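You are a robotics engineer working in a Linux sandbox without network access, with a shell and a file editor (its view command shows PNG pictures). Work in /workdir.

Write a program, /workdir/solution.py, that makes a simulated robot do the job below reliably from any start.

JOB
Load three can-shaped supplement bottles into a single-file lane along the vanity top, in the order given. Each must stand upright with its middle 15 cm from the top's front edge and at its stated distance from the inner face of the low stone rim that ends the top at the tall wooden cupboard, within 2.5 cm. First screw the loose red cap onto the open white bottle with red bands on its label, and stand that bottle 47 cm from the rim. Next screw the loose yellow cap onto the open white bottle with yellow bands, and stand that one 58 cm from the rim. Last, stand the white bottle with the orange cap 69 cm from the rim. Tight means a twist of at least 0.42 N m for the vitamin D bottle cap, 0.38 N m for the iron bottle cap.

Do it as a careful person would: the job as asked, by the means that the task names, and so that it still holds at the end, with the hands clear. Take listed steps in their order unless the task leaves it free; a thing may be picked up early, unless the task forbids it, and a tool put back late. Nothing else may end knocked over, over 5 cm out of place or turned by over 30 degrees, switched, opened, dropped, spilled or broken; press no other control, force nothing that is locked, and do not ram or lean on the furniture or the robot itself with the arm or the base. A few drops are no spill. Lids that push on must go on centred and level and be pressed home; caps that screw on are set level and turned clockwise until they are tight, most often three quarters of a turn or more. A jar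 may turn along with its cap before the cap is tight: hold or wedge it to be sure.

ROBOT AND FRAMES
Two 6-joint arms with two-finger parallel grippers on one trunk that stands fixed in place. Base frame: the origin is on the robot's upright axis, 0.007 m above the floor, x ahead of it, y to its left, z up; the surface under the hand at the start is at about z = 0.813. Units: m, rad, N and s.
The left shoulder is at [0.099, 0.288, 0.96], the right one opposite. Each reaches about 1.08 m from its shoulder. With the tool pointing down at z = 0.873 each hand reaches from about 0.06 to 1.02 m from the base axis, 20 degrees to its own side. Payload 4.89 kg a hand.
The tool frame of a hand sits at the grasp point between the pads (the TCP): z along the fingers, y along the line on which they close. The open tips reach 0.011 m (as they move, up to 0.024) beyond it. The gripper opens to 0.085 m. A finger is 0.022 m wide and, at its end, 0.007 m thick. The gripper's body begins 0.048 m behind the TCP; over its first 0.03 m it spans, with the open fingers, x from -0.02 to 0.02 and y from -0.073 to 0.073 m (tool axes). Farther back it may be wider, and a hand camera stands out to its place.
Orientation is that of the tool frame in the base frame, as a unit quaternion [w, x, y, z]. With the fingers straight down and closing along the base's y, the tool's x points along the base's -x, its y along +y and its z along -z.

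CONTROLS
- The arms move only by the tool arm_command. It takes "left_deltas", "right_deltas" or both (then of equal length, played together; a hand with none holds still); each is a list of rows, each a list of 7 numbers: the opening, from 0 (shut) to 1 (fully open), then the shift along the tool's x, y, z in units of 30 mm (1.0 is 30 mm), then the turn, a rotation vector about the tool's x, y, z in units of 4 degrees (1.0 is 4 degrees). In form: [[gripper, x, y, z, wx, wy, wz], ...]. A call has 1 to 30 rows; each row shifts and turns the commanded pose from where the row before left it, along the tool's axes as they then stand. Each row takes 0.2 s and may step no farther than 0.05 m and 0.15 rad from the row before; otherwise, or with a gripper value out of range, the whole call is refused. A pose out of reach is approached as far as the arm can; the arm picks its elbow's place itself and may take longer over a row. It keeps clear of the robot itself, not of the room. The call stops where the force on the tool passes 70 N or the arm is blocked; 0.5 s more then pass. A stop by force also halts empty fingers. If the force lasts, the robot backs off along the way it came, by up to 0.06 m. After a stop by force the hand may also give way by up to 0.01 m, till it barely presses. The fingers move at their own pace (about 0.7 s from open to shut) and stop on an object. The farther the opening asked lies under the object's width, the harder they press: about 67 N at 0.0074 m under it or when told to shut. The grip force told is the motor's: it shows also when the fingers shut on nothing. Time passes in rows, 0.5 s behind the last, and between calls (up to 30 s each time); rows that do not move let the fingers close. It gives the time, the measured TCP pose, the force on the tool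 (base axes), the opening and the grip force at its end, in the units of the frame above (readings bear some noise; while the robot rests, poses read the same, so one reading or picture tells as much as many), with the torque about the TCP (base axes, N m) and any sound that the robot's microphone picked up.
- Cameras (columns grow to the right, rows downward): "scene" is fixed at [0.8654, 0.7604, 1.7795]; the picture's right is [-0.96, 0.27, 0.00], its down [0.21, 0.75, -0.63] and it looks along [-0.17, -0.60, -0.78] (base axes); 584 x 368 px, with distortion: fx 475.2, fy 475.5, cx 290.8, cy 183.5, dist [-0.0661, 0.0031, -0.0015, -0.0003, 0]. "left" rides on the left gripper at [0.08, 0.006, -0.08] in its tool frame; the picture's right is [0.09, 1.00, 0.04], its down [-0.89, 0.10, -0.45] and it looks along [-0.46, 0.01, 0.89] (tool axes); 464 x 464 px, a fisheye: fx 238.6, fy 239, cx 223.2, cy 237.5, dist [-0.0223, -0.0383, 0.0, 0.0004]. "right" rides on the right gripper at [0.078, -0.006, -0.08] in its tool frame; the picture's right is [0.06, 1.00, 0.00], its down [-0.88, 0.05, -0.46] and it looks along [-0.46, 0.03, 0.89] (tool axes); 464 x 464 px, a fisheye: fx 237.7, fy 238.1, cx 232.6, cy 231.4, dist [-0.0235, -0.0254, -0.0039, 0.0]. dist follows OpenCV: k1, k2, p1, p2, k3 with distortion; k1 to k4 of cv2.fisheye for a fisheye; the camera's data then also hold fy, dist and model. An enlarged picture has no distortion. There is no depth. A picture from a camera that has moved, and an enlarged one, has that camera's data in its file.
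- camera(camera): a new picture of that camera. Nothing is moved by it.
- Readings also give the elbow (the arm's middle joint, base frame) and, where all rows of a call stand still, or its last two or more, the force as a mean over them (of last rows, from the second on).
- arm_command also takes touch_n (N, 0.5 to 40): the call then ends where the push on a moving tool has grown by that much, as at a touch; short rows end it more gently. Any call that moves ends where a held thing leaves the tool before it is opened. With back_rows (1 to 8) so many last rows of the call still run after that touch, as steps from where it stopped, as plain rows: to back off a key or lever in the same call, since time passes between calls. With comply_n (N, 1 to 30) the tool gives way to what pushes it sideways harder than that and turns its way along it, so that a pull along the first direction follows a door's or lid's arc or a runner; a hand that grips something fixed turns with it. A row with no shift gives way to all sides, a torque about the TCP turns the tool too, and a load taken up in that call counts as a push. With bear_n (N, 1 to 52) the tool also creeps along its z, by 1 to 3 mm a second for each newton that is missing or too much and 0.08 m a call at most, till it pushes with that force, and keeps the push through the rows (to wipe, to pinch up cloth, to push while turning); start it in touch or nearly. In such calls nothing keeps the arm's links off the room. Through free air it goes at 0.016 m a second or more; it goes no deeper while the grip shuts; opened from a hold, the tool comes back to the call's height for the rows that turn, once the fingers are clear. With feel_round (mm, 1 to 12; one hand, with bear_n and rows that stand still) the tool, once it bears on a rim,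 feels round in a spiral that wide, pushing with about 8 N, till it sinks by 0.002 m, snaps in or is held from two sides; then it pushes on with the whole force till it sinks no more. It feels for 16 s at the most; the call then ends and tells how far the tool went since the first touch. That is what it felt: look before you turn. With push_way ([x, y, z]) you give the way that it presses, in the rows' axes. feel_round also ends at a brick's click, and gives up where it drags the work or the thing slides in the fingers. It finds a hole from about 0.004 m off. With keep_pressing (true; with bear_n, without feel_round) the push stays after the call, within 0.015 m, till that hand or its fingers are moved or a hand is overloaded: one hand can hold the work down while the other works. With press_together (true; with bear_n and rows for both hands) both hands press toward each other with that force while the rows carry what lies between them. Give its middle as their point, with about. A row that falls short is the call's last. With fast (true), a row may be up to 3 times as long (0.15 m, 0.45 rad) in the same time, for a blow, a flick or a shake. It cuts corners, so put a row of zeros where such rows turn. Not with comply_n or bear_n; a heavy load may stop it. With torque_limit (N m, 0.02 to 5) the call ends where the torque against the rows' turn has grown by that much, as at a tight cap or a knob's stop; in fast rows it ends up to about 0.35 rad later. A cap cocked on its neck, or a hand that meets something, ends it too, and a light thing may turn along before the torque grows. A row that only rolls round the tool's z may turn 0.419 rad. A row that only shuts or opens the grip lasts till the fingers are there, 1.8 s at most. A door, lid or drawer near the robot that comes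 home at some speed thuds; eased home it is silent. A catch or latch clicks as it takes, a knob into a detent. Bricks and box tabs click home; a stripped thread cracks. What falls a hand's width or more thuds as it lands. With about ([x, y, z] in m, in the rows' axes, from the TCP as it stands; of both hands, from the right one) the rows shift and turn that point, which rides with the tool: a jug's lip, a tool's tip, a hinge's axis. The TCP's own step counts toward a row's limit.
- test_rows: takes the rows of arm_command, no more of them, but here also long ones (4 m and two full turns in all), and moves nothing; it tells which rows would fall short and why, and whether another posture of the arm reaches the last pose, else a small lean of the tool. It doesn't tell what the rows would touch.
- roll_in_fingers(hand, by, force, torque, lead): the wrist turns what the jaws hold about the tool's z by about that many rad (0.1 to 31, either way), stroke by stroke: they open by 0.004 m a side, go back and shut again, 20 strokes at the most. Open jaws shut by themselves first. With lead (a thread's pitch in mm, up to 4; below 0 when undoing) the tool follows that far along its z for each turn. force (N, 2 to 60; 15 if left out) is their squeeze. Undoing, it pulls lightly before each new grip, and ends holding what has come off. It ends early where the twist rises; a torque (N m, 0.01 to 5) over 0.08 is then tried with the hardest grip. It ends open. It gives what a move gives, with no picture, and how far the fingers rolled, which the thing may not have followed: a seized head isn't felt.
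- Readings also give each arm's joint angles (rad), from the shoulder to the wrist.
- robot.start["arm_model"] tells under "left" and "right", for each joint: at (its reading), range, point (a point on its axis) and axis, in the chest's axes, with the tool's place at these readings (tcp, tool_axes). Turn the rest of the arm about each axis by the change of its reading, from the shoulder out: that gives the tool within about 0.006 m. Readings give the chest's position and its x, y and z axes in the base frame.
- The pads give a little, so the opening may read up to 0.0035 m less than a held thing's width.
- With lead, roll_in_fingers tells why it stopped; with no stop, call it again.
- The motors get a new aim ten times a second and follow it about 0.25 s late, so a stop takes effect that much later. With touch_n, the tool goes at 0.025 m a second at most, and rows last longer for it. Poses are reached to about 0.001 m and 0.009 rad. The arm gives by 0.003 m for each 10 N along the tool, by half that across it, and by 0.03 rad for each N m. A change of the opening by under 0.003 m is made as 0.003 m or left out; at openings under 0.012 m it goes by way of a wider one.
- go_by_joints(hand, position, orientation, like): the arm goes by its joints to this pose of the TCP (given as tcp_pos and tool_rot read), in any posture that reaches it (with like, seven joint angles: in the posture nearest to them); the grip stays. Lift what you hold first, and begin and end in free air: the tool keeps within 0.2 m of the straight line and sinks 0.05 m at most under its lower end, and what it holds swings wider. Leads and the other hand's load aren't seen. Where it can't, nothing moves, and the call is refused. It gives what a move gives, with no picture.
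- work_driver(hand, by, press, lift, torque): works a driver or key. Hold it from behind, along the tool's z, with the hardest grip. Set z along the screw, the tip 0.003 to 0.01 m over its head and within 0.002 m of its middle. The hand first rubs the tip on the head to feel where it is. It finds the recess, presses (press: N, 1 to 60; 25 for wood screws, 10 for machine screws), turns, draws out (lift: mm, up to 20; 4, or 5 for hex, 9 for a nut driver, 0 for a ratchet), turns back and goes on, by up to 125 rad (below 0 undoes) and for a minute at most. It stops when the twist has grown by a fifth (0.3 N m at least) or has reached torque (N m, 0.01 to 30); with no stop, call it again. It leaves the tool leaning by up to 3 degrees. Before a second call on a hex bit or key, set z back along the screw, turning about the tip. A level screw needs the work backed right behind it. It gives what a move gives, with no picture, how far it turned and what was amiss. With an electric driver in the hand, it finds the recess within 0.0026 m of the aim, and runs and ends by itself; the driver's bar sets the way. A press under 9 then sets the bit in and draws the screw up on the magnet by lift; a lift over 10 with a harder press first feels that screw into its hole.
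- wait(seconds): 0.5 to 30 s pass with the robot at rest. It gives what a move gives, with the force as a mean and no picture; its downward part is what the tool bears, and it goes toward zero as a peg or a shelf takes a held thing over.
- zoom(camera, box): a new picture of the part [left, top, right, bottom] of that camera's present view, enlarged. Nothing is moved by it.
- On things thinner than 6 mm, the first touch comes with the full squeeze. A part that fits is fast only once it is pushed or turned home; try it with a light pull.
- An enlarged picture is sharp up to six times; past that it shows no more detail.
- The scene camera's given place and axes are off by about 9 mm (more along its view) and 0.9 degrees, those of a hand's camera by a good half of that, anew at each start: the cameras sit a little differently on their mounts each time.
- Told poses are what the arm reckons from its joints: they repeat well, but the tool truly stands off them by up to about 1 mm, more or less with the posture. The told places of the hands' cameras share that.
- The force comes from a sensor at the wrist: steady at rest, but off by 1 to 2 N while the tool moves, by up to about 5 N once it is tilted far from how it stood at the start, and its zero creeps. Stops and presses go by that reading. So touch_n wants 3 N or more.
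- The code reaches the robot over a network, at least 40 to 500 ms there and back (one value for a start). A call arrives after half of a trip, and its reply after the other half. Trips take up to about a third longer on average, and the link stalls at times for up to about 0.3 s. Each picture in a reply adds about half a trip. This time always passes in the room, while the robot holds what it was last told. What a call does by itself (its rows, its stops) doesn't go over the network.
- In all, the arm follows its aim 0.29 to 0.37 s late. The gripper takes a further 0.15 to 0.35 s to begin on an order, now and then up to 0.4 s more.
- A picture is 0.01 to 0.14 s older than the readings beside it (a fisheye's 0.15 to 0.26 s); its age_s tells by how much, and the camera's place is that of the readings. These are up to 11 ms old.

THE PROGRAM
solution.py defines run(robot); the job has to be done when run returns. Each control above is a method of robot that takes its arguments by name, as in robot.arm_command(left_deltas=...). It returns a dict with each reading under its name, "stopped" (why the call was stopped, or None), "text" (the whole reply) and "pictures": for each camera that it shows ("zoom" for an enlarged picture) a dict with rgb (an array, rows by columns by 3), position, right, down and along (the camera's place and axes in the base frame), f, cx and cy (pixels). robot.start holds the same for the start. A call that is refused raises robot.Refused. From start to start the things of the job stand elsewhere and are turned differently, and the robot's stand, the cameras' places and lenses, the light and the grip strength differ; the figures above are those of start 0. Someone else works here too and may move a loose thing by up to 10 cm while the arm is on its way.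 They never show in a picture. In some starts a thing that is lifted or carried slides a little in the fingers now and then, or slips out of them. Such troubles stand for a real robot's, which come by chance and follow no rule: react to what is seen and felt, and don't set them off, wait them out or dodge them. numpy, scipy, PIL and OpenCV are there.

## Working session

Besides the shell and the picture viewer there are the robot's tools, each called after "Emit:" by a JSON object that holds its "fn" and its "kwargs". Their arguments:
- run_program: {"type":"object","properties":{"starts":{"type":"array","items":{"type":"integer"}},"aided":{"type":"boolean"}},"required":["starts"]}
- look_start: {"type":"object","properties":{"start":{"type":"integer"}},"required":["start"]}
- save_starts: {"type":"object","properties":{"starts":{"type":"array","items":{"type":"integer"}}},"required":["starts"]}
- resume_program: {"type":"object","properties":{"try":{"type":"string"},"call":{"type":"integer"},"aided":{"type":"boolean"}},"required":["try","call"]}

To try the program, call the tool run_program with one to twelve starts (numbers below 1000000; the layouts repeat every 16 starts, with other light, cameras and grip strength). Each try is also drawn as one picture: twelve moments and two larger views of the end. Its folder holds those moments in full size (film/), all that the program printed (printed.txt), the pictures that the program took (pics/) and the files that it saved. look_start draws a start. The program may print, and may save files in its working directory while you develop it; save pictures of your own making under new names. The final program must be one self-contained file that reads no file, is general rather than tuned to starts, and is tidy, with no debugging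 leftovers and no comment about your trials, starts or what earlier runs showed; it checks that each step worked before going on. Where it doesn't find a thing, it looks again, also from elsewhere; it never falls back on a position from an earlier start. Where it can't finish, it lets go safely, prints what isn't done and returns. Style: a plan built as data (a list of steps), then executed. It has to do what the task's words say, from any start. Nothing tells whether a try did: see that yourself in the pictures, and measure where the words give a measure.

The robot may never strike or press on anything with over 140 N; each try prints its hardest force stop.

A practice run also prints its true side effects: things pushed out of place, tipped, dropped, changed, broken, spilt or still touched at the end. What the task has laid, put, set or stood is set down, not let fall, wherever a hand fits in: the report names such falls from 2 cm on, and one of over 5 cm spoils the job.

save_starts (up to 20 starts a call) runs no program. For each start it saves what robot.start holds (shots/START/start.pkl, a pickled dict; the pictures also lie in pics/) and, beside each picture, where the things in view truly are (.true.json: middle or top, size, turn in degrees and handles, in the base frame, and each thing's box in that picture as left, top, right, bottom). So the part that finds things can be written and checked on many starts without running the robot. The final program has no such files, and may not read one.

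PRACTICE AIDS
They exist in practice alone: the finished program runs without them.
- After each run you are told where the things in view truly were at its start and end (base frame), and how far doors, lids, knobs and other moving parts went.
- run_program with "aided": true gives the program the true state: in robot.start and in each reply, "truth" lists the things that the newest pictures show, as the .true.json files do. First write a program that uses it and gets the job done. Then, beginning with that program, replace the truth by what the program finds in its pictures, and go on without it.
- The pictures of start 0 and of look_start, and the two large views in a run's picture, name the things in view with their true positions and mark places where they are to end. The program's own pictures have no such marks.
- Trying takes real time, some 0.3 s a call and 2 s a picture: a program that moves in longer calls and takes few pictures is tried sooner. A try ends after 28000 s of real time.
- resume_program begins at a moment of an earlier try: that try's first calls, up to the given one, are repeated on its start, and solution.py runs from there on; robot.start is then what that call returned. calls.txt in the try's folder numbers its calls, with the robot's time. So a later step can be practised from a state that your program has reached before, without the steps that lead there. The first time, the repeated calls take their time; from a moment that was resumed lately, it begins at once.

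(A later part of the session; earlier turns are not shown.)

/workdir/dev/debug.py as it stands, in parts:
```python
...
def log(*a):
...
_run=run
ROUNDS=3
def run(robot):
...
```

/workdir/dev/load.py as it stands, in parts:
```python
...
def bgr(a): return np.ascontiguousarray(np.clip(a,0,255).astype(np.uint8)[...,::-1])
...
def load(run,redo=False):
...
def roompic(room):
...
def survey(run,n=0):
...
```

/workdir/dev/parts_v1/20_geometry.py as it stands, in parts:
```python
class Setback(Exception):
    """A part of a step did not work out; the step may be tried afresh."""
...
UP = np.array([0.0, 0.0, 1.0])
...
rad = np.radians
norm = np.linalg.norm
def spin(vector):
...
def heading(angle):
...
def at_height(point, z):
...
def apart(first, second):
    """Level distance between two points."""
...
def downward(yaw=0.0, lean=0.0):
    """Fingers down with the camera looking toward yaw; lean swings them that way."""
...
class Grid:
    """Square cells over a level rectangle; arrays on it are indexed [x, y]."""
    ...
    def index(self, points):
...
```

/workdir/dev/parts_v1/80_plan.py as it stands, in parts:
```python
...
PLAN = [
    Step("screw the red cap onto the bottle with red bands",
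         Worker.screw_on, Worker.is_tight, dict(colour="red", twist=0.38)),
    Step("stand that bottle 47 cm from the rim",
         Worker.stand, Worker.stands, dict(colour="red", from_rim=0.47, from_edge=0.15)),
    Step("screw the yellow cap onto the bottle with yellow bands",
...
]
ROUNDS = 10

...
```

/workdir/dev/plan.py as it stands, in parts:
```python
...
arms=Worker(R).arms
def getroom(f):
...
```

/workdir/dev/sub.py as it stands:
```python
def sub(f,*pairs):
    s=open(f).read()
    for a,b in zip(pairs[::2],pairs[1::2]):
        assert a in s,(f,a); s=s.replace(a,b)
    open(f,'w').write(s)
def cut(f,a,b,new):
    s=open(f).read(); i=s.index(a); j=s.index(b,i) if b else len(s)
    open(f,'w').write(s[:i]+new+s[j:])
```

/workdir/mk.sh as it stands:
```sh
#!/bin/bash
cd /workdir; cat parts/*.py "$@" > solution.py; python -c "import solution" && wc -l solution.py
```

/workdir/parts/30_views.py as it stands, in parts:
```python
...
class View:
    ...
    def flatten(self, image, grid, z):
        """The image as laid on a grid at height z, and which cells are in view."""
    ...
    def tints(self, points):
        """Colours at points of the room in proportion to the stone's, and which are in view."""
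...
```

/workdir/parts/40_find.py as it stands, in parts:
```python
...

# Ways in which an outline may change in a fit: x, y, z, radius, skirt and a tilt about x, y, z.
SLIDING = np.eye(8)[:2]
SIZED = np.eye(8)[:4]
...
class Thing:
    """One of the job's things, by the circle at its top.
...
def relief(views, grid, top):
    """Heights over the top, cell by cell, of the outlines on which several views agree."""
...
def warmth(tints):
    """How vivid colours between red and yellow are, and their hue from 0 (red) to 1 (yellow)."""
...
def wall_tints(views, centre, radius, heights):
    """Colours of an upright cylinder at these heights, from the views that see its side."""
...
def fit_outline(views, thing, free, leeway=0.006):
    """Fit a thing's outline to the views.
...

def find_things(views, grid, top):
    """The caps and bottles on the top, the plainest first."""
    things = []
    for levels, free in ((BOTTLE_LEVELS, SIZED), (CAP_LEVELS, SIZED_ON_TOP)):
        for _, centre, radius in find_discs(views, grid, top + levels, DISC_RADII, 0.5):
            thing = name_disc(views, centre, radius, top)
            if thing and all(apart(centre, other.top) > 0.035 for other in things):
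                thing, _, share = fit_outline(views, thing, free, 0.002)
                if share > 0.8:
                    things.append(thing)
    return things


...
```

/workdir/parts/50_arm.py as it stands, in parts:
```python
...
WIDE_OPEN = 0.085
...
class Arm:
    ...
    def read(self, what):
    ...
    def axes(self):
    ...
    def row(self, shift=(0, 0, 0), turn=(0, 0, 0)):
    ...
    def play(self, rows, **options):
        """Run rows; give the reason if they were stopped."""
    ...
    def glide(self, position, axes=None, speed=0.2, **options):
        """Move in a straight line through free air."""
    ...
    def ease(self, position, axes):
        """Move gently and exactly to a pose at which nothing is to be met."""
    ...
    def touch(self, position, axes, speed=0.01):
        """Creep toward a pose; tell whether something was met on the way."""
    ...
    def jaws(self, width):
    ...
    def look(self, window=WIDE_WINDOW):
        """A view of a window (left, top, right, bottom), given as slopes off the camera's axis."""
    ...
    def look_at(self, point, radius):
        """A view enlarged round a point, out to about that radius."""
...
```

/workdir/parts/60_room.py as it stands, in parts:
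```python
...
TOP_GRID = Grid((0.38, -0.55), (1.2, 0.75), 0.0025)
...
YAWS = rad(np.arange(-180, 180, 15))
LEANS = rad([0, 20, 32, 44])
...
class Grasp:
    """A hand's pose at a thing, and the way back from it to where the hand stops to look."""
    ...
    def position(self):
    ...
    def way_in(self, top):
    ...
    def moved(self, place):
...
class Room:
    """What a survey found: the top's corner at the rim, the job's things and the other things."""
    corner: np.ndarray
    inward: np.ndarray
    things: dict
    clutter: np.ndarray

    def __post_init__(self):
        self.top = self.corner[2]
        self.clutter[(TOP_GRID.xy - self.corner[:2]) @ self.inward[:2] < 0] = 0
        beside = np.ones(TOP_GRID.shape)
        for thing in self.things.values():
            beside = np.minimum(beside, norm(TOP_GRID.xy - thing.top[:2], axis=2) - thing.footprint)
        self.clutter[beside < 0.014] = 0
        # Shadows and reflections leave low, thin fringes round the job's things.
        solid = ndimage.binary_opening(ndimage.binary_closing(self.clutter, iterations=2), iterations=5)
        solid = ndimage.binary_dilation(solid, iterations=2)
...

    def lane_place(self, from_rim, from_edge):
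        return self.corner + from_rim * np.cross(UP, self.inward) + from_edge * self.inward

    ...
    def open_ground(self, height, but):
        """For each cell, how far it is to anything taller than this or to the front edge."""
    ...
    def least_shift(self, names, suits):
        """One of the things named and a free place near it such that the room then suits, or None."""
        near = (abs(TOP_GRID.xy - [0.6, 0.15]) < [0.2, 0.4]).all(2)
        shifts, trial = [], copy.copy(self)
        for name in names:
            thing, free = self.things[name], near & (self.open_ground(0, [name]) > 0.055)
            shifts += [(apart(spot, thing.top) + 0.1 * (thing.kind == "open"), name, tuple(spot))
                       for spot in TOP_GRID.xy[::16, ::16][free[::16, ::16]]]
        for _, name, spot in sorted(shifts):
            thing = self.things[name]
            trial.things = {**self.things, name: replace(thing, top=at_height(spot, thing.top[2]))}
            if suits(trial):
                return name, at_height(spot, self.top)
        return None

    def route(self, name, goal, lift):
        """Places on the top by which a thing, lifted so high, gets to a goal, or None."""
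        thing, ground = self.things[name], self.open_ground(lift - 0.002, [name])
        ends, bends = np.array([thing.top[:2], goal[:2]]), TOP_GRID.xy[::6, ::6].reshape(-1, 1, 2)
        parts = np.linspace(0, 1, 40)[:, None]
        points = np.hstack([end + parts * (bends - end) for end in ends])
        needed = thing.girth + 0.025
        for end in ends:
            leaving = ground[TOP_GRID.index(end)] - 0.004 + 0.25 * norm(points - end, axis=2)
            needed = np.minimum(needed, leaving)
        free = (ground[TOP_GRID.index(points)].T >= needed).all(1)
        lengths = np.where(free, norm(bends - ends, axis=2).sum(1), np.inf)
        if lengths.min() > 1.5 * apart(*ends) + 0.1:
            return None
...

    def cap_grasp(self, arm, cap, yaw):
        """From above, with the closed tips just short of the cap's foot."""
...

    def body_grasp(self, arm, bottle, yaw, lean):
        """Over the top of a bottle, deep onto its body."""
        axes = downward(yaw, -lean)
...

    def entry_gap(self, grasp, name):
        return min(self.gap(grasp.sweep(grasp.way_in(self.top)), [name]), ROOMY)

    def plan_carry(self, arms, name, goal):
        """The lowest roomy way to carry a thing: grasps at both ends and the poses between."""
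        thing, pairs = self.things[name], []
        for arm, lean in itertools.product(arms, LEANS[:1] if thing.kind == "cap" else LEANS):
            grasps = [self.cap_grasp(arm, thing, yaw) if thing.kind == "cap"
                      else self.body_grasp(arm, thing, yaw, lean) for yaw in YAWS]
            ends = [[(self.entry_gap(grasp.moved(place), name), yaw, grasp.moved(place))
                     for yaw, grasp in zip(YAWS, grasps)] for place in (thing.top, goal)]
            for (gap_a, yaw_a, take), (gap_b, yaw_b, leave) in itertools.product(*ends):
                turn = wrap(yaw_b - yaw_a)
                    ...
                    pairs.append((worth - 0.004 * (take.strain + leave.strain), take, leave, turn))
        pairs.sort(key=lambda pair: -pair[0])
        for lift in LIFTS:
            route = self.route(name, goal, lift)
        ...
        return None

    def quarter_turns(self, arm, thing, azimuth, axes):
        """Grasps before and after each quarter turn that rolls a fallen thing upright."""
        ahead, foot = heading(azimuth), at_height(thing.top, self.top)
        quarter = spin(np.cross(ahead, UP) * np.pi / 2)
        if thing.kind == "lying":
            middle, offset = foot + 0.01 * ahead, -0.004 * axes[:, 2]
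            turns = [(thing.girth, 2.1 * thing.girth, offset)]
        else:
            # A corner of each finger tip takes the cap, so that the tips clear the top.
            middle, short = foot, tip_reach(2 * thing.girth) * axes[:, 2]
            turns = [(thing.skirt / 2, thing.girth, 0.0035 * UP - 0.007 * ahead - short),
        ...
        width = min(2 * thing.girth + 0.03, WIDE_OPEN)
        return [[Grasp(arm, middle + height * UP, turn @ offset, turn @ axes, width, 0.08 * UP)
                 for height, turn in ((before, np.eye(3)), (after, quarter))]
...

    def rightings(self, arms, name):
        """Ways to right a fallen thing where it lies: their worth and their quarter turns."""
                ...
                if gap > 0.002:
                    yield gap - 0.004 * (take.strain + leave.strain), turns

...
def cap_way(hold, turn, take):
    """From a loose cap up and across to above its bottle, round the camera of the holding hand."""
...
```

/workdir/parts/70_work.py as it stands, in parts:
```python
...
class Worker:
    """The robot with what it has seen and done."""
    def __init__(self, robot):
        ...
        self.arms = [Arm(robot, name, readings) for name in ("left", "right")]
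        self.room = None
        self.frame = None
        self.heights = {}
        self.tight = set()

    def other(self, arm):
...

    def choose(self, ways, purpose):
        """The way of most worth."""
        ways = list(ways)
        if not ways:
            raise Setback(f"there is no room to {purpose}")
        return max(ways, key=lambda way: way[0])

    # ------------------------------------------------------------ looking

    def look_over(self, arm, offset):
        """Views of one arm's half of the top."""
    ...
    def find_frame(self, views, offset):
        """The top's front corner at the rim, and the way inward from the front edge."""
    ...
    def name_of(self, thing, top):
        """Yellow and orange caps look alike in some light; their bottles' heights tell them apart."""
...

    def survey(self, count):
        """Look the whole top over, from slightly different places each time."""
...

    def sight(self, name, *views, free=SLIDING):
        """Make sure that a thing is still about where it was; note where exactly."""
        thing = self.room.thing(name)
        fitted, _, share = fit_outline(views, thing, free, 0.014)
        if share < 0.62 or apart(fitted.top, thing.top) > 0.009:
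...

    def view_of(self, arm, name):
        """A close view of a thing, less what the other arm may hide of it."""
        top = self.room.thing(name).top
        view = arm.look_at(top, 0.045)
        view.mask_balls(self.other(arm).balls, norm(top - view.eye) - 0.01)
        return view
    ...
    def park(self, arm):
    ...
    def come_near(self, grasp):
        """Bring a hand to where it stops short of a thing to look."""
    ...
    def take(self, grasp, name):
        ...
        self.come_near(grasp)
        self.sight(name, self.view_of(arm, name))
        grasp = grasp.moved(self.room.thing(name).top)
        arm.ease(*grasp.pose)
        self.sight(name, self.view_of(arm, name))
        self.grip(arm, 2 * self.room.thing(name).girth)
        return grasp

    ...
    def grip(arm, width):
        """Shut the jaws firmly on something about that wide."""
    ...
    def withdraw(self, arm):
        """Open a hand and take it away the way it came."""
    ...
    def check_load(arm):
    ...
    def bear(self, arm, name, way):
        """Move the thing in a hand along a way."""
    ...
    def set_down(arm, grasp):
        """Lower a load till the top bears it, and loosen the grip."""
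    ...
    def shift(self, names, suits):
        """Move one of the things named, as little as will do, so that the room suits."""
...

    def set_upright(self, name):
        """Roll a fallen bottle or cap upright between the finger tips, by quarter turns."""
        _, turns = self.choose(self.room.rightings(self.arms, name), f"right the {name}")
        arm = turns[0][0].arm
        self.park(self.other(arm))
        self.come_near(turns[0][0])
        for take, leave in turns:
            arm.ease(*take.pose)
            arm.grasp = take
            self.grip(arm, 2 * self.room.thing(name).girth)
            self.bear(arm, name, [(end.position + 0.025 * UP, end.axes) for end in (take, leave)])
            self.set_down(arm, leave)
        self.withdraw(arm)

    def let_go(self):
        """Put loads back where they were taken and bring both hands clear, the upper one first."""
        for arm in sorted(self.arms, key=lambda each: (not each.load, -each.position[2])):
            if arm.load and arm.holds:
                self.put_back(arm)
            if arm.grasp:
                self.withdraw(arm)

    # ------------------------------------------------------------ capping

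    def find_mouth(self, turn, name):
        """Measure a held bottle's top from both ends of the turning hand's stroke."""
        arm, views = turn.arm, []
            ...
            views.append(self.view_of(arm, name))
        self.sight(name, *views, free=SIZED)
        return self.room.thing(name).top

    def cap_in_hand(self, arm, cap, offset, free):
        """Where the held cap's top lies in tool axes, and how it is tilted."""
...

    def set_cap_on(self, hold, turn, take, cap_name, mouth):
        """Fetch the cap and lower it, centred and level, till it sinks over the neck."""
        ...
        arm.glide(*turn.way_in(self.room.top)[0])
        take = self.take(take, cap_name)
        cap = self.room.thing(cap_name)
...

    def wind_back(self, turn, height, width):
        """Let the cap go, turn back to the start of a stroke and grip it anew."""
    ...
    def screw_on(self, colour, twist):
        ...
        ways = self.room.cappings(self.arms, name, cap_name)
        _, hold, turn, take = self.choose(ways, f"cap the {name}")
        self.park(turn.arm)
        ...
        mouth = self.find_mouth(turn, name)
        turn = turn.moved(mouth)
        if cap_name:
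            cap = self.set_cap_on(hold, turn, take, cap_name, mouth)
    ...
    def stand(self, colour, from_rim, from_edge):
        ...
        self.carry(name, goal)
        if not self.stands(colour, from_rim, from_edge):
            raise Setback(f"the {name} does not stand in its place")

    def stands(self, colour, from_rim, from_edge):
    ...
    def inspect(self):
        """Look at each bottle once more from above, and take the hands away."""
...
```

View /workdir/view/a.jpg

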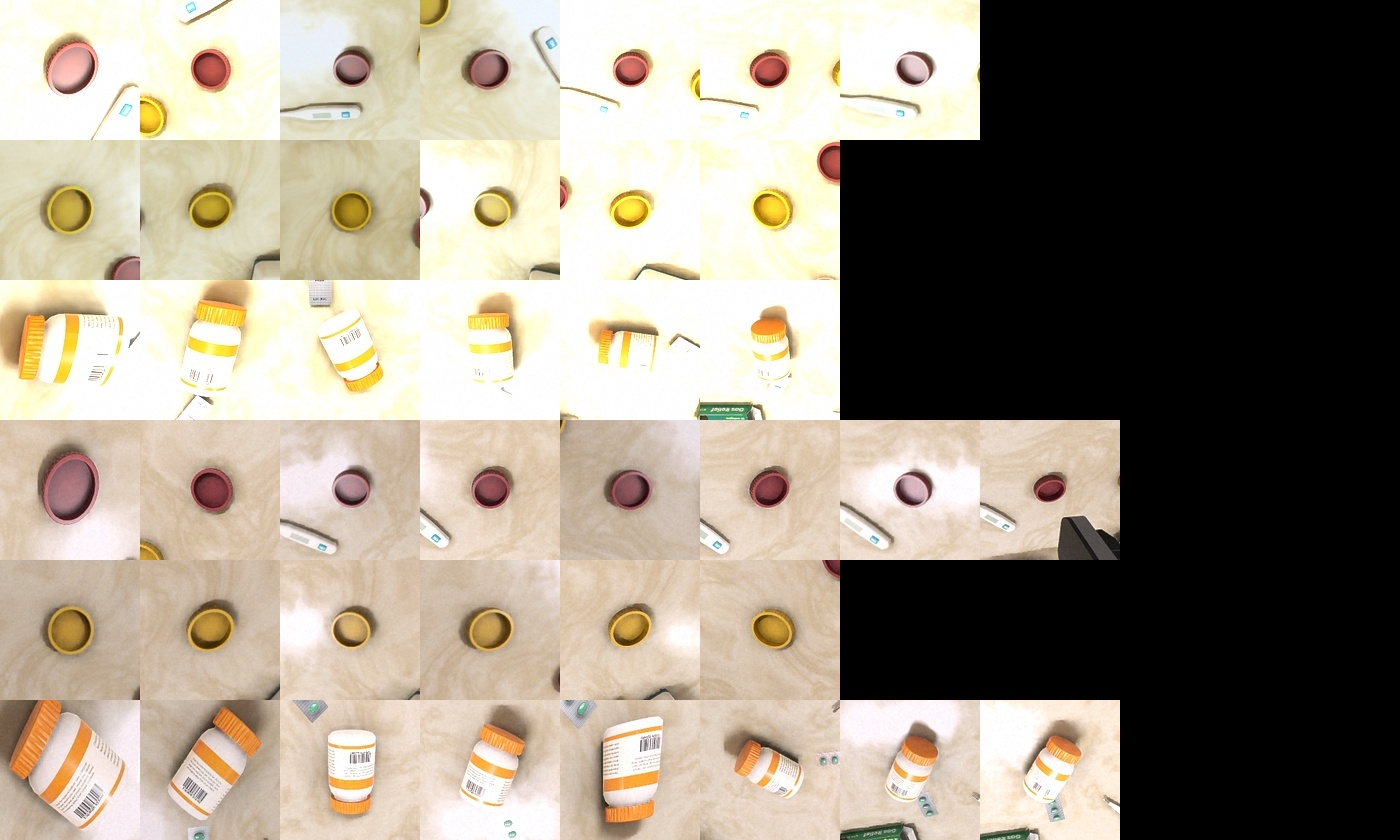

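```bash
cd /workdir && python - <<'E'
exec(open('dev/sub.py').read())
f='parts/40_find.py'
sub(f,'''def find_things(''','''def hollowness(views, cap):
    """By how much a cap is darker just inside its rim than on it, as it is on its back."""
    outward = heading(np.linspace(0, 2 * np.pi, 48, endpoint=False))
    rings = cap.top + (cap.radius - np.array([0.0017, 0.0045]))[:, None, None] * outward
    samples = [view.tints(rings) for view in views]
    rim, inside = np.hstack([tints.sum(2)[:, seen.all(0)] for tints, seen in samples])
    return float(np.median(1 - inside / rim))


def find_lying_bottle(views, grid, top, where):
    """The bottle on its side in these cells, if any, by its stripes: cap, shoulder, band, label."""
    flats = (view.flatten(view.rgb / view.stone, grid, top + 0.045) for view in views)
    total = sum(np.dstack([flat, seen]) * seen[..., None] for flat, seen in flats)
    vivid, hue = warmth(total[..., :3] / np.maximum(total[..., 3:], 1))
    offsets, best = np.mgrid[-20:21, -20:21] * grid.cell, (0.2, None)
    stripes = ((0.029, 0.039), (0.012, 0.021), (-0.002, 0.005), (-0.024, -0.008))
    for azimuth in rad(np.arange(-180, 180, 4)):
        along, aside = np.tensordot(spin(-azimuth * UP)[:2, :2], offsets, 1)
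        kernels = [(along > low) & (along < high) & (abs(aside) < 0.016) for low, high in stripes]
        cap, shoulder, band, label = [cv2.filter2D(vivid, -1, own / own.sum()) for own in kernels]
        score = where * (np.minimum(cap, band) - np.maximum(abs(shoulder), abs(label)))
        if score.max() > best[0]:
            middle = at_height(grid.xy.reshape(-1, 2)[score.argmax()], top + 0.05)
            red = hue[grid.index(middle + 0.034 * heading(azimuth))] < 0.35
            best = score.max(), Thing("lying", "red" if red else "warm", middle, 0.0225, 0.012, azimuth)
    print(round(best[0],2),end=' ')
    return best[1]


def find_things(''')
E
cat > /tmp/s.py <<'E'
exec(open('/workdir/dev/load.py').read())
for run,n in [('014_start162',1),('014_start172',1),('014_start4',1)]+[(d.split('/')[-1],0) for d in sorted(glob.glob('/workdir/runs/01[23]*'))]:
    V,top=survey(run,n); print(run,end=' ')
    f=f'/workdir/runs/{run}/room{n}.pkl'
    T=[Thing(**t) for t in pickle.load(open(f,'rb'))[2].values()] if os.path.exists(f) else []
    print([round(hollowness(V,t),3) for t in T if t.kind=='cap'],end=' ')
    t=find_lying_bottle(V,TOP_GRID,top,1); print(t and (t.colour,np.round(t.top,3),round(np.degrees(t.azimuth))))
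E
python /tmp/s.py
```

```text
014_start162 [0.273, 0.478] 0.53 ('warm', array([ 0.66 , -0.193,  0.866]), -172)
014_start172 [0.226, 0.467] 0.4 ('warm', array([ 0.653, -0.205,  0.869]), 140)
014_start4 [0.006] 0.29 ('warm', array([1.085, 0.142, 0.88 ]), -72)
012_start15 [0.017, -0.016] 0.2 None
012_start3 [0.026, -0.018] 0.21 ('warm', array([0.963, 0.352, 0.863]), -72)
012_start4 [0.009, 0.006] 0.32 ('warm', array([1.078, 0.137, 0.88 ]), -80)
012_start6 [-0.005, 0.011] 0.2 None
012_start7 [0.025, -0.018] 0.31 ('warm', array([1.01 , 0.327, 0.87 ]), -72)
012_start8 [0.028, -0.015] 0.2 None
013_start11 [0.023, -0.007] 0.2 None
013_start13 [] 0.26 ('warm', array([1.053, 0.35 , 0.862]), 64)
013_start160 [0.019, -0.009] 0.27 ('warm', array([1.048, 0.332, 0.863]), -56)
013_start162 [0.02, -0.025] 0.27 ('warm', array([ 0.505, -0.538,  0.866]), -168)
013_start170 [] 0.25 ('warm', array([1.023, 0.342, 0.875]), -92)
013_start171 [0.017, -0.024] 0.21 ('warm', array([ 0.528, -0.44 ,  0.873]), 168)
013_start172 [0.02, -0.025] 0.22 ('red', array([1.035, 0.127, 0.869]), -72)
013_start173 [0.026, -0.015] 0.2 None
013_start174 [] 0.24 ('warm', array([1.06 , 0.36 , 0.873]), -88)
013_start2 [0.013, -0.017] 0.35 ('red', array([ 0.5  , -0.518,  0.866]), 176)
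```

```bash
cd /workdir && cat > /tmp/s.py <<'E'
exec(open('/workdir/dev/load.py').read())
rows=[]
for run,p in(('014_start162',[.665,-.202]),('014_start172',[.663,-.199])):
    V,top=survey(run,1); p=np.array(p); g=Grid(p-.07,p+.07,.0007); row=[]
    F=[v.flatten(v.rgb/v.stone,g,top+.045) for v in V]
    tot=sum(f*s[...,None] for f,s in F)/np.maximum(sum(s for f,s in F),1)[...,None]
    for f in [tot]+[f*s[...,None] for f,s in F if s[100,100]][:6]:
        im=bgr(f*200); cv2.drawMarker(im,(100,100),(255,0,0),0,9); row.append(im[:200,:200])
    rows.append(np.hstack(row))
cv2.imwrite('/workdir/view/a.jpg',np.vstack(rows))
E
python /tmp/s.py
```

```text
(no output)
```

View /workdir/view/a.jpg

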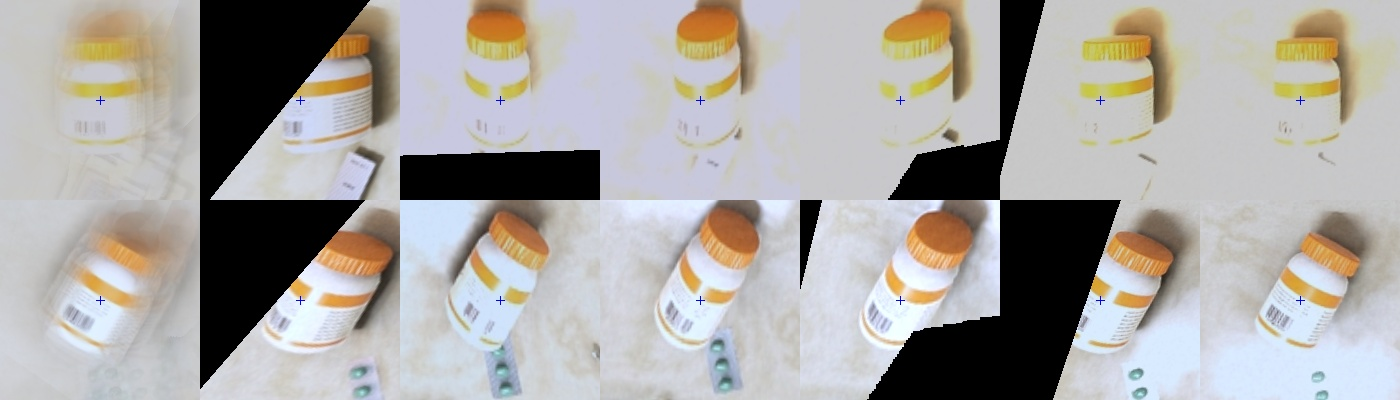

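```bash
cd /workdir && cat > /tmp/s.py <<'E'
exec(open('/workdir/dev/load.py').read())
for run in('013_start172','012_start15'):
    V,top=survey(run,0)
    for k,t in pickle.load(open(f'/workdir/runs/{run}/room0.pkl','rb'))[2].items():
        t=Thing(**t)
        if t.kind=='cap': continue
        H=t.top[2]-top+.003*(t.kind=='open'); w=warmth(np.median(wall_tints(V,t.top,t.girth,top+H*np.arange(0,1,.04)),axis=0))[0]
        print(k[:3],round(H,3),round(t.girth,4),' '.join('%2d'%(10*x) for x in w))
print(' '*16,' '.join('%2d'%x for x in range(0,100,4)))
E
python /tmp/s.py
```

```text
yel 0.091 0.0261  0  0  1  0  0  0  0  0  0  0  0  0  0  0  3  5  5  2  0 -1 -1 -1 -1 -1 -1
ora 0.078 0.0245  2  1  1  2  1  0  0  0  0  0  0  0  0  2  3  3  3  0  0  0  0  0  0  4  6
red 0.083 0.0242  0  0  0  0  0  0  0  0  0  0  0  0  0  0  2  3  2  0  0  0 -1 -1 -1 -1  0
yel 0.091 0.0261  1  1  2  1  0  0  0  0  0  0  0  0  0  1  4  4  5  3  0  0  0  0  0  0  0
red 0.083 0.0241  1  1  1  1  0  0  0  0  0  0  0  0  0  1  3  4  3  0  0  0  0  0  0  0  0
ora 0.077 0.0245  2  2  2  2  1  1  1  0  0  1  0  0  1  2  3  3  2  0  0  0  0  0  2  5  6
                  0  4  8 12 16 20 24 28 32 36 40 44 48 52 56 60 64 68 72 76 80 84 88 92 96
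```

```bash
cd /workdir && python - <<'E'
exec(open('dev/sub.py').read())
f='parts/40_find.py'
cut(f,'def find_lying_bottle(','def find_things(','''def find_lying_bottle(views, places, top, length):
    """The bottle that lies with its middle near one of these places, by its stripes, or None."""
    def stripes(poses):
        ahead, round_it = heading(poses[:, 2, None, None]), np.linspace(-1.4, 1.4, 7)[:, None]
        outward = UP * np.cos(round_it) + np.cross(UP, ahead) * np.sin(round_it)
        points = (poses[:, None, None] * [1, 1, 0] + (top + 0.025) * UP
                  + length * STRIPES[:, :1, None] * ahead + STRIPES[:, 1:2, None] * outward)
        total, count = 0, 0
        for view in views:
            tints, seen = view.tints(points)
            seen &= np.sum((view.eye - points) * outward, -1) > 0.05
            total, count = total + tints * seen[..., None], count + seen
        return warmth(total / np.maximum(count, 1)[..., None])

    def best_of(poses):
        parts = np.array_split(poses, len(poses) // 500 + 1)
        scores = np.concatenate([abs(stripes(part)[0]).mean(2) @ STRIPES[:, 2] for part in parts])
        return scores.max(), poses[scores.argmax()]

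    if not len(places):
        return None
    score, pose = best_of(np.array([[*place, rad(turn)] for place in places for turn in range(0, 360, 20)]))
    for step in ([0.003, 0.003, 0.08], [0.001, 0.001, 0.025]):
        score, pose = best_of(pose + step * np.array(list(itertools.product(range(-4, 5), repeat=3))))
    print(round(score,2),end=' ')
    colour = "red" if np.median(stripes(pose[None])[1][0, 0]) < 0.35 else "warm"
    return Thing("lying", colour, at_height(pose, top + 0.05), 0.0225, 0.012, pose[2]) if score > 0.3 else None


''')
sub(f,'''# Ways in which an outline''','''# A bottle's cap, shoulder, broad band, label and thin band: where each lies from its middle,
# as a part of its length, its radius, and how it counts when it is vivid.
STRIPES = np.array([[0.47, 0.022, 0.25], [0.38, 0.022, 0.25], [0.3, 0.02, -0.25], [0.21, 0.024, -0.25],
                    [0.14, 0.025, 0.25], [0.07, 0.025, 0.25], [0.0, 0.025, -0.25],
                    [-0.33, 0.025, -0.25], [-0.39, 0.025, 0.25], [-0.45, 0.025, -0.25]])

# Ways in which an outline''')
E
cat > /tmp/s.py <<'E'
exec(open('/workdir/dev/plan.py').read())
for run,n in [('014_start162',1),('014_start172',1),('014_start4',1)]:
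    V,top=survey(run,n); print(run,end=' ')
    a,b=[getroom(f'/workdir/runs/{run}/room{k}.pkl') for k in(0,1)]
    new=(b.clutter>0.03)&(ndimage.maximum_filter(a.clutter,9)<0.03)
    new=ndimage.uniform_filter(new*1.0,17)>0.25
    P=TOP_GRID.xy[::3,::3][new[::3,::3]]; t0=time.time()
    t=find_lying_bottle(V,P,top,.078); print(len(P),round(time.time()-t0,1),t and (t.colour,np.round(t.top,3),round(np.degrees(t.azimuth))))
    if t: print('rest',find_lying_bottle(V,P[norm(P-t.top[:2],axis=1)>.1],top,.078))
    cv2.imwrite(f'/workdir/view/{run}.png',roompic(b))
E
python /tmp/s.py; python dev/mont.py view/a.jpg 3 1 view/014_start162.png view/014_start172.png view/014_start4.png
```

```text
014_start162 0.58 123 0.9 ('warm', array([ 0.665, -0.201,  0.866]), 181)
0.1 rest None
014_start172 0.49 130 0.9 ('warm', array([ 0.662, -0.198,  0.869]), 149)
rest None
014_start4 0.15 101 0.8 None
```

View /workdir/view/a.jpg

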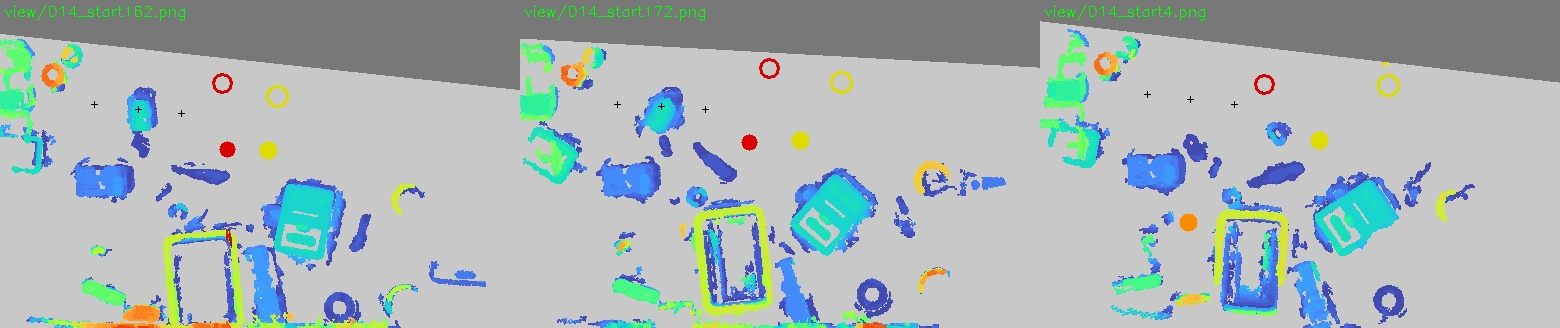

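```bash
cd /workdir && python - <<'E'
exec(open('dev/sub.py').read())
f='parts/40_find.py'
cut(f,'def find_lying_bottle(','def find_things(','''def find_lying_bottle(views, places, top, length):
    """The bottle that lies with its middle near one of these places, by its stripes, or None."""
    def scores(poses):
        ahead, round_it = heading(poses[:, 2, None, None]), np.linspace(-1.4, 1.4, 7)[:, None]
        outward = UP * np.cos(round_it) + np.cross(UP, ahead) * np.sin(round_it)
        points = (poses[:, None, None] * [1, 1, 0] + (top + 0.025) * UP
                  + length * STRIPES[:, :1, None] * ahead + STRIPES[:, 1:2, None] * outward)
        total, count = 0, 0
        for view in views:
            tints, seen = view.tints(points)
            seen &= np.sum((view.eye - points) * outward, -1) > 0.05
            total, count = total + tints * seen[..., None], count + seen
        vivid = abs(warmth(total / np.maximum(count, 1)[..., None])[0])
        return vivid.sum(2) / np.maximum((count > 0).sum(2), 4) @ STRIPES[:, 2]

    def best_of(poses):
        parts = np.array_split(poses, len(poses) // 500 + 1)
        return poses[np.concatenate([scores(part) for part in parts]).argmax()]

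    if not len(places):
        return None
    pose = best_of(np.array([[x, y, rad(turn)] for x, y in places for turn in range(0, 360, 20)]))
    for step in ([0.003, 0.003, 0.08], [0.001, 0.001, 0.025]):
        pose = best_of(pose + step * np.array(list(itertools.product(range(-4, 5), repeat=3))))
    if scores(pose[None])[0] < 0.27:
        return None
    return Thing("lying", "any", at_height(pose, top + 0.05), 0.0225, 0.012, pose[2])


''')
sub(f,'''                if share > 0.8:
                    things.append(thing)
''','''                if share > 0.78:
                    upturned = thing.kind == "cap" and hollowness(views, thing) > 0.11
                    things.append(replace(thing, kind="upturned") if upturned else thing)
''')
f='parts/60_room.py'
sub(f,'''        thing, pairs = self.things[name], []
        for arm, lean in itertools.product(arms, LEANS[:1] if thing.kind == "cap" else LEANS):
            grasps = [self.cap_grasp(arm, thing, yaw) if thing.kind == "cap"
''','''        thing, pairs = self.things[name], []
        flat = thing.kind in ("cap", "upturned")
        for arm, lean in itertools.product(arms, LEANS[:1] if flat else LEANS):
            grasps = [self.cap_grasp(arm, thing, yaw) if flat
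''','''        ahead, foot = heading(azimuth), at_height(thing.top, self.top)
''','''        ahead, ground = heading(azimuth), at_height(thing.top, self.top)
''','''            middle, offset = foot + 0.01 * ahead, -0.004 * axes[:, 2]
            turns = [(thing.girth, 2.1 * thing.girth, offset)]
''','''            turns = [(thing.girth, 1.7 * thing.girth, 0.01 * ahead - 0.004 * axes[:, 2])]
''','middle, short = foot, tip_reach','short = tip_reach','Grasp(arm, middle + height','Grasp(arm, ground + height',
'''        pairs.sort(key=lambda pair: -pair[0])
''','''        pairs = self.ranked(pairs)
''','''    clutter: np.ndarray

''','''    clutter: np.ndarray
    attempt: int = 0

''','''    def lane_place(''','''    def ranked(self, ways):
        """Ways, each led by its worth, best first; later attempts vary among the good ones."""
        chance = np.random.default_rng(self.attempt)
        return sorted(ways, key=lambda way: -way[0] - 0.002 * self.attempt * chance.random())

    def new_places(self, earlier):
        """Places at which something low has turned up since an earlier survey."""
        new = (self.clutter > 0.03) & (ndimage.maximum_filter(earlier.clutter, 9) < 0.03)
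        return TOP_GRID.xy[::3, ::3][ndimage.uniform_filter(1.0 * new, 17)[::3, ::3] > 0.2]

    def lane_place(''')
f='parts/70_work.py'
cut(f,'    def choose(','    # ------------------------------------------------------------ looking','''    def choose(self, ways, purpose):
        ways = self.room.ranked(ways)
        if not ways:
            raise Setback(f"there is no room to {purpose}")
        return ways[0][1:]

''')
sub(f,'''        self.room = None
''','''        self.room = None
        self.first_room = None
''','_, hold, turn, take = self.choose','hold, turn, take = self.choose')
cut(f,'    def survey(','    def view_of(','''    def survey(self, attempt):
        """Look the whole top over, from slightly different places at each attempt."""
        offset = 0.015 * (heading(2.4 * attempt) - heading(0.0))
        views = [view for arm in self.arms for view in self.look_over(arm, offset)]
        self.frame = self.frame or self.find_frame(views, offset)
        top, things = self.frame[0][2], {}
        for thing in find_things(views, TOP_GRID, top):
            things.setdefault(self.name_of(thing, top), thing)
        self.room = Room(*self.frame, things, relief(views, TOP_GRID, top), attempt)
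        self.first_room = self.first_room or self.room
        for name, height in self.heights.items():
            if name.endswith("bottle") and name not in things:
                lying = find_lying_bottle(views, self.room.new_places(self.first_room), top, height)
                if lying:
                    self.room = replace(self.room, things={**self.room.things, name: lying})
        self.park(self.arms[1])

    def sight(self, name, *views, free=SLIDING):
        """Make sure that a thing is still about where it was; note where exactly."""
        thing = self.room.thing(name)
        if thing.kind == "lying":
            fitted = find_lying_bottle(views, [thing.top[:2]], self.room.top, self.heights[name])
        else:
            fitted, _, share = fit_outline(views, thing, free, 0.014)
            fitted = fitted if share > 0.62 else None
        if fitted is None or apart(fitted.top, thing.top) > 0.009:
            raise Setback(f"the {name} is not where it was")
        self.room.things[name] = fitted
        return fitted

''')
cut(f,'    def set_upright(','    def let_go(','''    def set_upright(self, name):
        """Roll a fallen bottle or cap upright between the finger tips, by quarter turns."""
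        def suits(room):
            return any(room.rightings(self.arms, name))

        if self.room.thing(name).kind == "upturned" and not suits(self.room):
            self.shift([name], suits)
        turns = self.choose(self.room.rightings(self.arms, name), f"right the {name}")
        first, arm = turns[0][0], turns[0][0].arm
        self.park(self.other(arm))
        self.come_near(first)
        thing = self.sight(name, self.view_of(arm, name))
        for turn in turns:
            take, leave = (end.moved(thing.top) for end in turn)
            arm.glide(take.position + 0.002 * UP, take.axes, speed=0.025, touch_n=14)
            arm.ease(*take.pose)
            arm.grasp = take
            self.grip(arm, 2 * thing.girth)
            self.bear(arm, name, [(end.position + 0.025 * UP, end.axes) for end in (take, leave)])
            self.set_down(arm, leave)
        self.withdraw(arm)

    def fallen(self):
        return [name for name, thing in self.room.things.items() if thing.kind in ("lying", "upturned")]

''')
sub('parts/60_room.py','(take.strain + leave.strain), turns','(take.strain + leave.strain), *turns')
sub(f,'view = arm.look_at(top, 0.045)','view = arm.look_at(thing.top, thing.footprint + 0.02)','''        top = self.room.thing(name).top
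''','''        thing = self.room.thing(name)
''','norm(top - view.eye)','norm(thing.top - view.eye)',
'''        self.sight(name, self.view_of(arm, name))
        grasp = grasp.moved(self.room.thing(name).top)
        arm.ease(*grasp.pose)
        self.sight(name, self.view_of(arm, name))
        self.grip(arm, 2 * self.room.thing(name).girth)
''','''        grasp = grasp.moved(self.sight(name, self.view_of(arm, name)).top)
        arm.ease(*grasp.pose)
        thing = self.sight(name, self.view_of(arm, name))
        if apart(thing.top, grasp.place) > 0.004:
            grasp = grasp.moved(thing.top)
            arm.ease(*grasp.pose)
        self.grip(arm, 2 * thing.girth)
''','''        self.sight(name, *views, free=SIZED)
        return self.room.thing(name).top
''','''        return self.sight(name, *views, free=SIZED).top
''')
cut(f,'    def cap_in_hand(','    def wind_back(','''    def cap_in_hand(self, arm, name, offset):
        """Where the held cap's top lies in tool axes, given where it should."""
        self.room.thing(name).top = arm.position + arm.axes @ offset
        return arm.axes.T @ (self.sight(name, self.view_of(arm, name)).top - arm.position)

    def set_cap_on(self, hold, turn, take, name):
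        """Fetch the cap and lower it, centred and level, till it sinks over the neck."""
        arm = turn.arm
        arm.glide(*turn.way_in(self.room.top)[0])
        take = self.take(take, name)
        cap = self.room.thing(name)
        offset = self.cap_in_hand(arm, name, arm.axes.T @ (cap.top - arm.position))
        self.bear(arm, name, cap_way(hold, turn, take))
        on_neck = turn.place + cap.skirt * UP - turn.axes @ offset
        arm.ease(on_neck + 0.007 * UP, turn.axes)
        if norm(self.cap_in_hand(arm, name, offset) - offset) > 0.0018:
            raise Setback(f"the {name} slid in the fingers")
        if not arm.touch(on_neck - cap.skirt * UP, turn.axes, speed=0.005):
            raise Setback(f"the {name} did not meet the neck")
        for search in ({}, {"feel_round": 3}, {"feel_round": 6}):
            self.check_load(arm)
            arm.play([arm.row()] * 5, bear_n=8, **search)
            if on_neck[2] - arm.position[2] > 0.003:
                break
        else:
            raise Setback(f"the {name} did not go over the neck")
        arm.grasp, arm.load = turn, None
        return self.room.things.pop(name)

''')
sub(f,'''        turn = turn.moved(mouth)
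''','''        turn = replace(turn, place=mouth)
''','take, cap_name, mouth)','take, cap_name)')
f='parts/80_plan.py'
cut(f,'ROUNDS = 10',None,'''ATTEMPTS = 12


def undone_steps(worker):
    return [step for step in PLAN if not (worker.room and step.check(worker, **step.given))]


def work_through(worker, attempt):
    """Look, then do and check each step that does not hold yet; tell whether all of them hold."""
    worker.let_go()
    worker.survey(attempt)
    if worker.fallen():
        worker.set_upright(worker.fallen()[0])
        return False
    for step in PLAN:
        if not step.check(worker, **step.given):
            step.work(worker, **step.given)
            if not step.check(worker, **step.given):
                raise Setback(f"it did not work to {step.what}")
            print(f"Done: {step.what}.")
    worker.inspect()
    return not undone_steps(worker)


def run(robot):
    """Work through the plan; after a setback, let go and begin again with a fresh look."""
    worker, troubles = Worker(robot), (Setback, robot.Refused)
    for attempt in range(ATTEMPTS):
        try:
            if work_through(worker, attempt):
                print("All three bottles stand capped in the lane.")
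                return
        except troubles as trouble:
            print(f"Setback: {trouble}.")
    try:
        worker.let_go()
    except troubles as trouble:
        print(f"The hands are not clear: {trouble}.")
    for what in [step.what for step in undone_steps(worker)] or ["the last look at the lane"]:
        print(f"Not done: {what}.")
''')
sub('parts/70_work.py','''        if not self.stands(colour, from_rim, from_edge):
            raise Setback(f"the {name} does not stand in its place")
''','')
sub('dev/debug.py','ROUNDS=3','ATTEMPTS=6')
E
cat > /tmp/s.py <<'E'
exec(open('/workdir/dev/plan.py').read())
rng=np.random.default_rng(0)
for f in sorted(glob.glob('/workdir/runs/01[23]*/room0.pkl')):
    r=getroom(f); o=''; b=r.things['orange bottle']; g=r.lane_place(.69,.15)
    for c,dd in(('red',.47),('yellow',.58)):
        r.things.pop(c+' cap'); t=r.things[c+' bottle']; t.top=at_height(r.lane_place(dd,.15),t.top[2])
    take,way,leave=r.plan_carry(arms,'orange bottle',g)
    for p,_ in way:
        for k in range(3):
            r.things['orange bottle']=Thing('lying','any',at_height(p,r.top+.05),.0225,.012,rng.uniform(-3.14,3.14))
            o+='+' if any(r.rightings(arms,'orange bottle')) else '.'
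        o+=' '
    print(f[14:27],'lift %.3f'%(way[0][0][2]-take.position[2]),o)
E
python /tmp/s.py
```

```text
012_start15/r lift 0.030 ... ... ... ... ... .+. ... .+. 
012_start3/ro lift 0.045 ... ... ... ... ... +.+ +.. +.+ 
012_start4/ro lift 0.045 ... ... ... +.. ... .+. .+. .++ 
012_start6/ro lift 0.045 ... ... ... ... ... ... ... +.+ 
012_start7/ro lift 0.030 ... ... ... ... ... .+. +.. .+. 
012_start8/ro lift 0.030 ... ... ... ... +.+ ++. +.. +++ 
013_start11/r lift 0.030 ... ... ... ... ... ... ... +.+ 
013_start160/ lift 0.045 ... ... ... ... ... ... ... +++ 
013_start162/ lift 0.030 ... ... ... ... ... ..+ .+. ... 
013_start171/ lift 0.030 ... ... ... ... .+. ..+ ... +.. 
013_start172/ lift 0.045 ... ... ... ... ... ... .++ +.. 
013_start173/ lift 0.015 ... ... ... ... ... ... ..+ ... 
013_start2/ro lift 0.045 ... ... ... ..+ ... ..+ .+. .+. 
```

```bash
cd /workdir && python - <<'E'
exec(open('dev/sub.py').read())
f='parts/60_room.py'
cut(f,'    def body_grasp(','    def entry_gap(','''    def carrying_grasp(self, arm, thing, yaw, lean):
        """On a cap, across a lying bottle, or over the top of a standing one deep onto its body."""
        if thing.kind in ("cap", "upturned"):
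            return self.cap_grasp(arm, thing, yaw)
        if thing.kind == "lying":
            return Grasp(arm, thing.top, -0.02 * UP, downward(yaw), WIDE_OPEN, 0.08 * UP)
        axes = downward(yaw, -lean)
        return Grasp(arm, thing.top, (0.006 * np.sin(lean) - 0.031) * UP, axes,
                     2 * thing.girth + 0.022, 0.03 * UP - 0.055 * axes[:, 2])

''')
cut(f,'        flat = thing.kind in','            for (gap_a, yaw_a','''        leans = LEANS if thing.kind in ("open", "closed") else [0.0]
        yaws = thing.azimuth + rad([0, 180]) if thing.kind == "lying" else YAWS
        for arm, lean in itertools.product(arms, leans):
            grasps = [self.carrying_grasp(arm, thing, yaw, lean) for yaw in yaws]
            ends = [[(self.entry_gap(grasp.moved(place), name), yaw, grasp.moved(place))
                     for yaw, grasp in zip(yaws, grasps)] for place in (thing.top, goal)]
''')
sub(f,'needed = thing.girth + 0.025','needed = thing.footprint + 0.025',
'''            thing, free = self.things[name], near & (self.open_ground(0, [name]) > 0.055)
''','''            thing = self.things[name]
            free = near & (self.open_ground(0, [name]) > thing.footprint + 0.03)
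''')
sub('parts/70_work.py','''if self.room.thing(name).kind == "upturned" and not suits(self.room):''','if not suits(self.room):')
E
cat > /tmp/s.py <<'E'
exec(open('/workdir/dev/plan.py').read())
rng=np.random.default_rng(0); n='orange bottle'
for f in sorted(glob.glob('/workdir/runs/01[23]*/room0.pkl')):
    r=getroom(f); o=''; b=r.things[n]; g=r.lane_place(.69,.15); t0=time.time()
    for c,dd in(('red',.47),('yellow',.58)):
        r.things.pop(c+' cap'); t=r.things[c+' bottle']; t.top=at_height(r.lane_place(dd,.15),t.top[2])
    take,way,leave=r.plan_carry(arms,n,g)
    for p,_ in way:
        for k in range(2):
            r.things[n]=Thing('lying','any',at_height(p-take.offset,r.top+.05),.0225,.012,rng.uniform(-3.14,3.14))
            if any(r.rightings(arms,n)): o+='+'; continue
            s=r.least_shift([n],lambda r:any(r.rightings(arms,n)))
            o+='.' if s is None else 's' if r.plan_carry(arms,*s) else 'x'
        o+=' '
    print(f[14:27],o,round(time.time()-t0))
E
python /tmp/s.py
```

```text
012_start15/r xx xx xx xs ss +s ss s+  9
012_start3/ro xx xx xx xx ss ss ss +s  7
012_start4/ro xx xx sx s+ s+ ss s+ s+  6
012_start6/ro xx xx xx xx x+ ss xs ss  7
012_start7/ro xx xx xx xx ss ss ss ++  6
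012_start8/ro xx xx xs ss s+ +s ss s+  5
013_start11/r xx xx xx xx ss ss ss +s  7
013_start160/ xx xx xx xx xx ss ss +s  7
013_start162/ xx xx ss +s +s s+ ss ++  5
013_start171/ xx xx xx xx ss +s ss +s  6
013_start172/ xx xx s+ sx ss +s ss ++  5
013_start173/ xx xx xx xx xx ss ss ++  6
013_start2/ro xx xx x+ ss +s ss ss +s  6
```

```bash
cd /workdir && python - <<'E'
exec(open('dev/sub.py').read())
sub('parts/60_room.py','''        if thing.kind == "lying":
            return Grasp(arm, thing.top, -0.02 * UP, downward(yaw), WIDE_OPEN, 0.08 * UP)
        axes = downward(yaw, -lean)
        return Grasp(arm, thing.top, (0.006 * np.sin(lean) - 0.031) * UP, axes,
                     2 * thing.girth + 0.022, 0.03 * UP - 0.055 * axes[:, 2])
''','''        axes = downward(yaw, -lean)
        depth = 0.014 if thing.kind == "lying" else 0.031 - 0.006 * np.sin(lean)
        return Grasp(arm, thing.top, -depth * UP, axes, 2 * thing.girth + 0.022,
                     0.03 * UP - 0.055 * axes[:, 2])
''')
E
cat > dev/faults.py <<'E'

_S=int(os.getcwd().split('start')[-1]) if 'start' in os.getcwd() else -1
F=set(FAULTS.get(_S,'').split())
def once(k):
    if k in F: F.remove(k); log('FAULT',k); print('fault',k); return True
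_bear=Worker.bear
def bear(self,arm,name,way):
    for part in(3,5,8):
        if len(way)>2 and once('drop%d_'%part+name.replace(' ','_')):
            p=arm.play
            def play(rows,**o):
                del arm.play; k=max(2,(len(rows)-5)*part//10); w=arm.width
                rows=rows[:k]+[[min(1,r[0]+.2)]+r[1:] for r in rows[k:k+4]]; p(rows); arm.jaws(w); return 'left the tool'
            arm.play=play
    return _bear(self,arm,name,way)
Worker.bear=bear
_take=Worker.take
def take(self,grasp,name):
    if once('moved_'+name.replace(' ','_')):
        self.room.things[name].top=self.room.things[name].top+[0,.025,0]; grasp=grasp.moved(self.room.things[name].top)
    return _take(self,grasp,name)
Worker.take=take
_cih=Worker.cap_in_hand
def cih(self,arm,name,offset):
    r=_cih(self,arm,name,offset)
    if arm.load:
        if once('slide'): return r+.003
    return r
Worker.cap_in_hand=cih
_sco=Worker.set_cap_on
def sco(self,hold,turn,take,name):
    for a in(8,15):
        if once('tilt%d'%a):
            turn=replace(turn,axes=turn.axes@spin([0,rad(a),0])); c=self.cap_in_hand; self.cap_in_hand=lambda arm,n,o:o; arm=turn.arm
            try: return _sco(self,hold,turn,take,name)
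            except Setback: arm.grasp,arm.load=turn,None; return self.room.things.pop(name)
            finally: del self.cap_in_hand
    return _sco(self,hold,turn,take,name)
Worker.set_cap_on=sco
def lay(w,name):
    b=w.room.things[name]; best=[]
    for az in YAWS[::2]:
        w.room.things[name]=Thing('lying',b.colour,at_height(b.top,w.room.top+.05),b.radius,b.skirt,az)
        best+=[(x[0]+.004*np.random.rand(),x[1],w.room.things[name]) for x in w.room.rightings(w.arms,name)]
    _,turn,t=max(best,key=lambda x:x[0]); w.room.things[name]=t; print('laid',t.top,np.degrees(t.azimuth))
    w.choose=lambda *a:[turn[::-1]]; w.sight=lambda *a:t; w.set_upright(name); del w.choose,w.sight
_sv=Worker.survey
def sv(self,n):
    _sv(self,n)
    if once('flip'):
        self.room.things['red cap'].kind='upturned'
Worker.survey=sv
_carry=Worker.carry
def carry(self,name,goal):
    _carry(self,name,goal)
    if self.room.things[name].kind=='closed' and once('lay_'+name.replace(' ','_')): lay(self,name); raise Setback('laid')
Worker.carry=carry
E
cat > /tmp/f.py <<'E'
FAULTS={19:'drop3_red_cap moved_yellow_bottle',20:'drop8_red_cap drop5_orange_bottle',22:'flip',24:'slide lay_red_bottle',28:'tilt8 tilt15',18:'drop5_red_cap moved_yellow_cap drop5_yellow_bottle'}
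E
./mk.sh dev/debug.py /tmp/f.py dev/faults.py
```

```text
1740 solution.py
```

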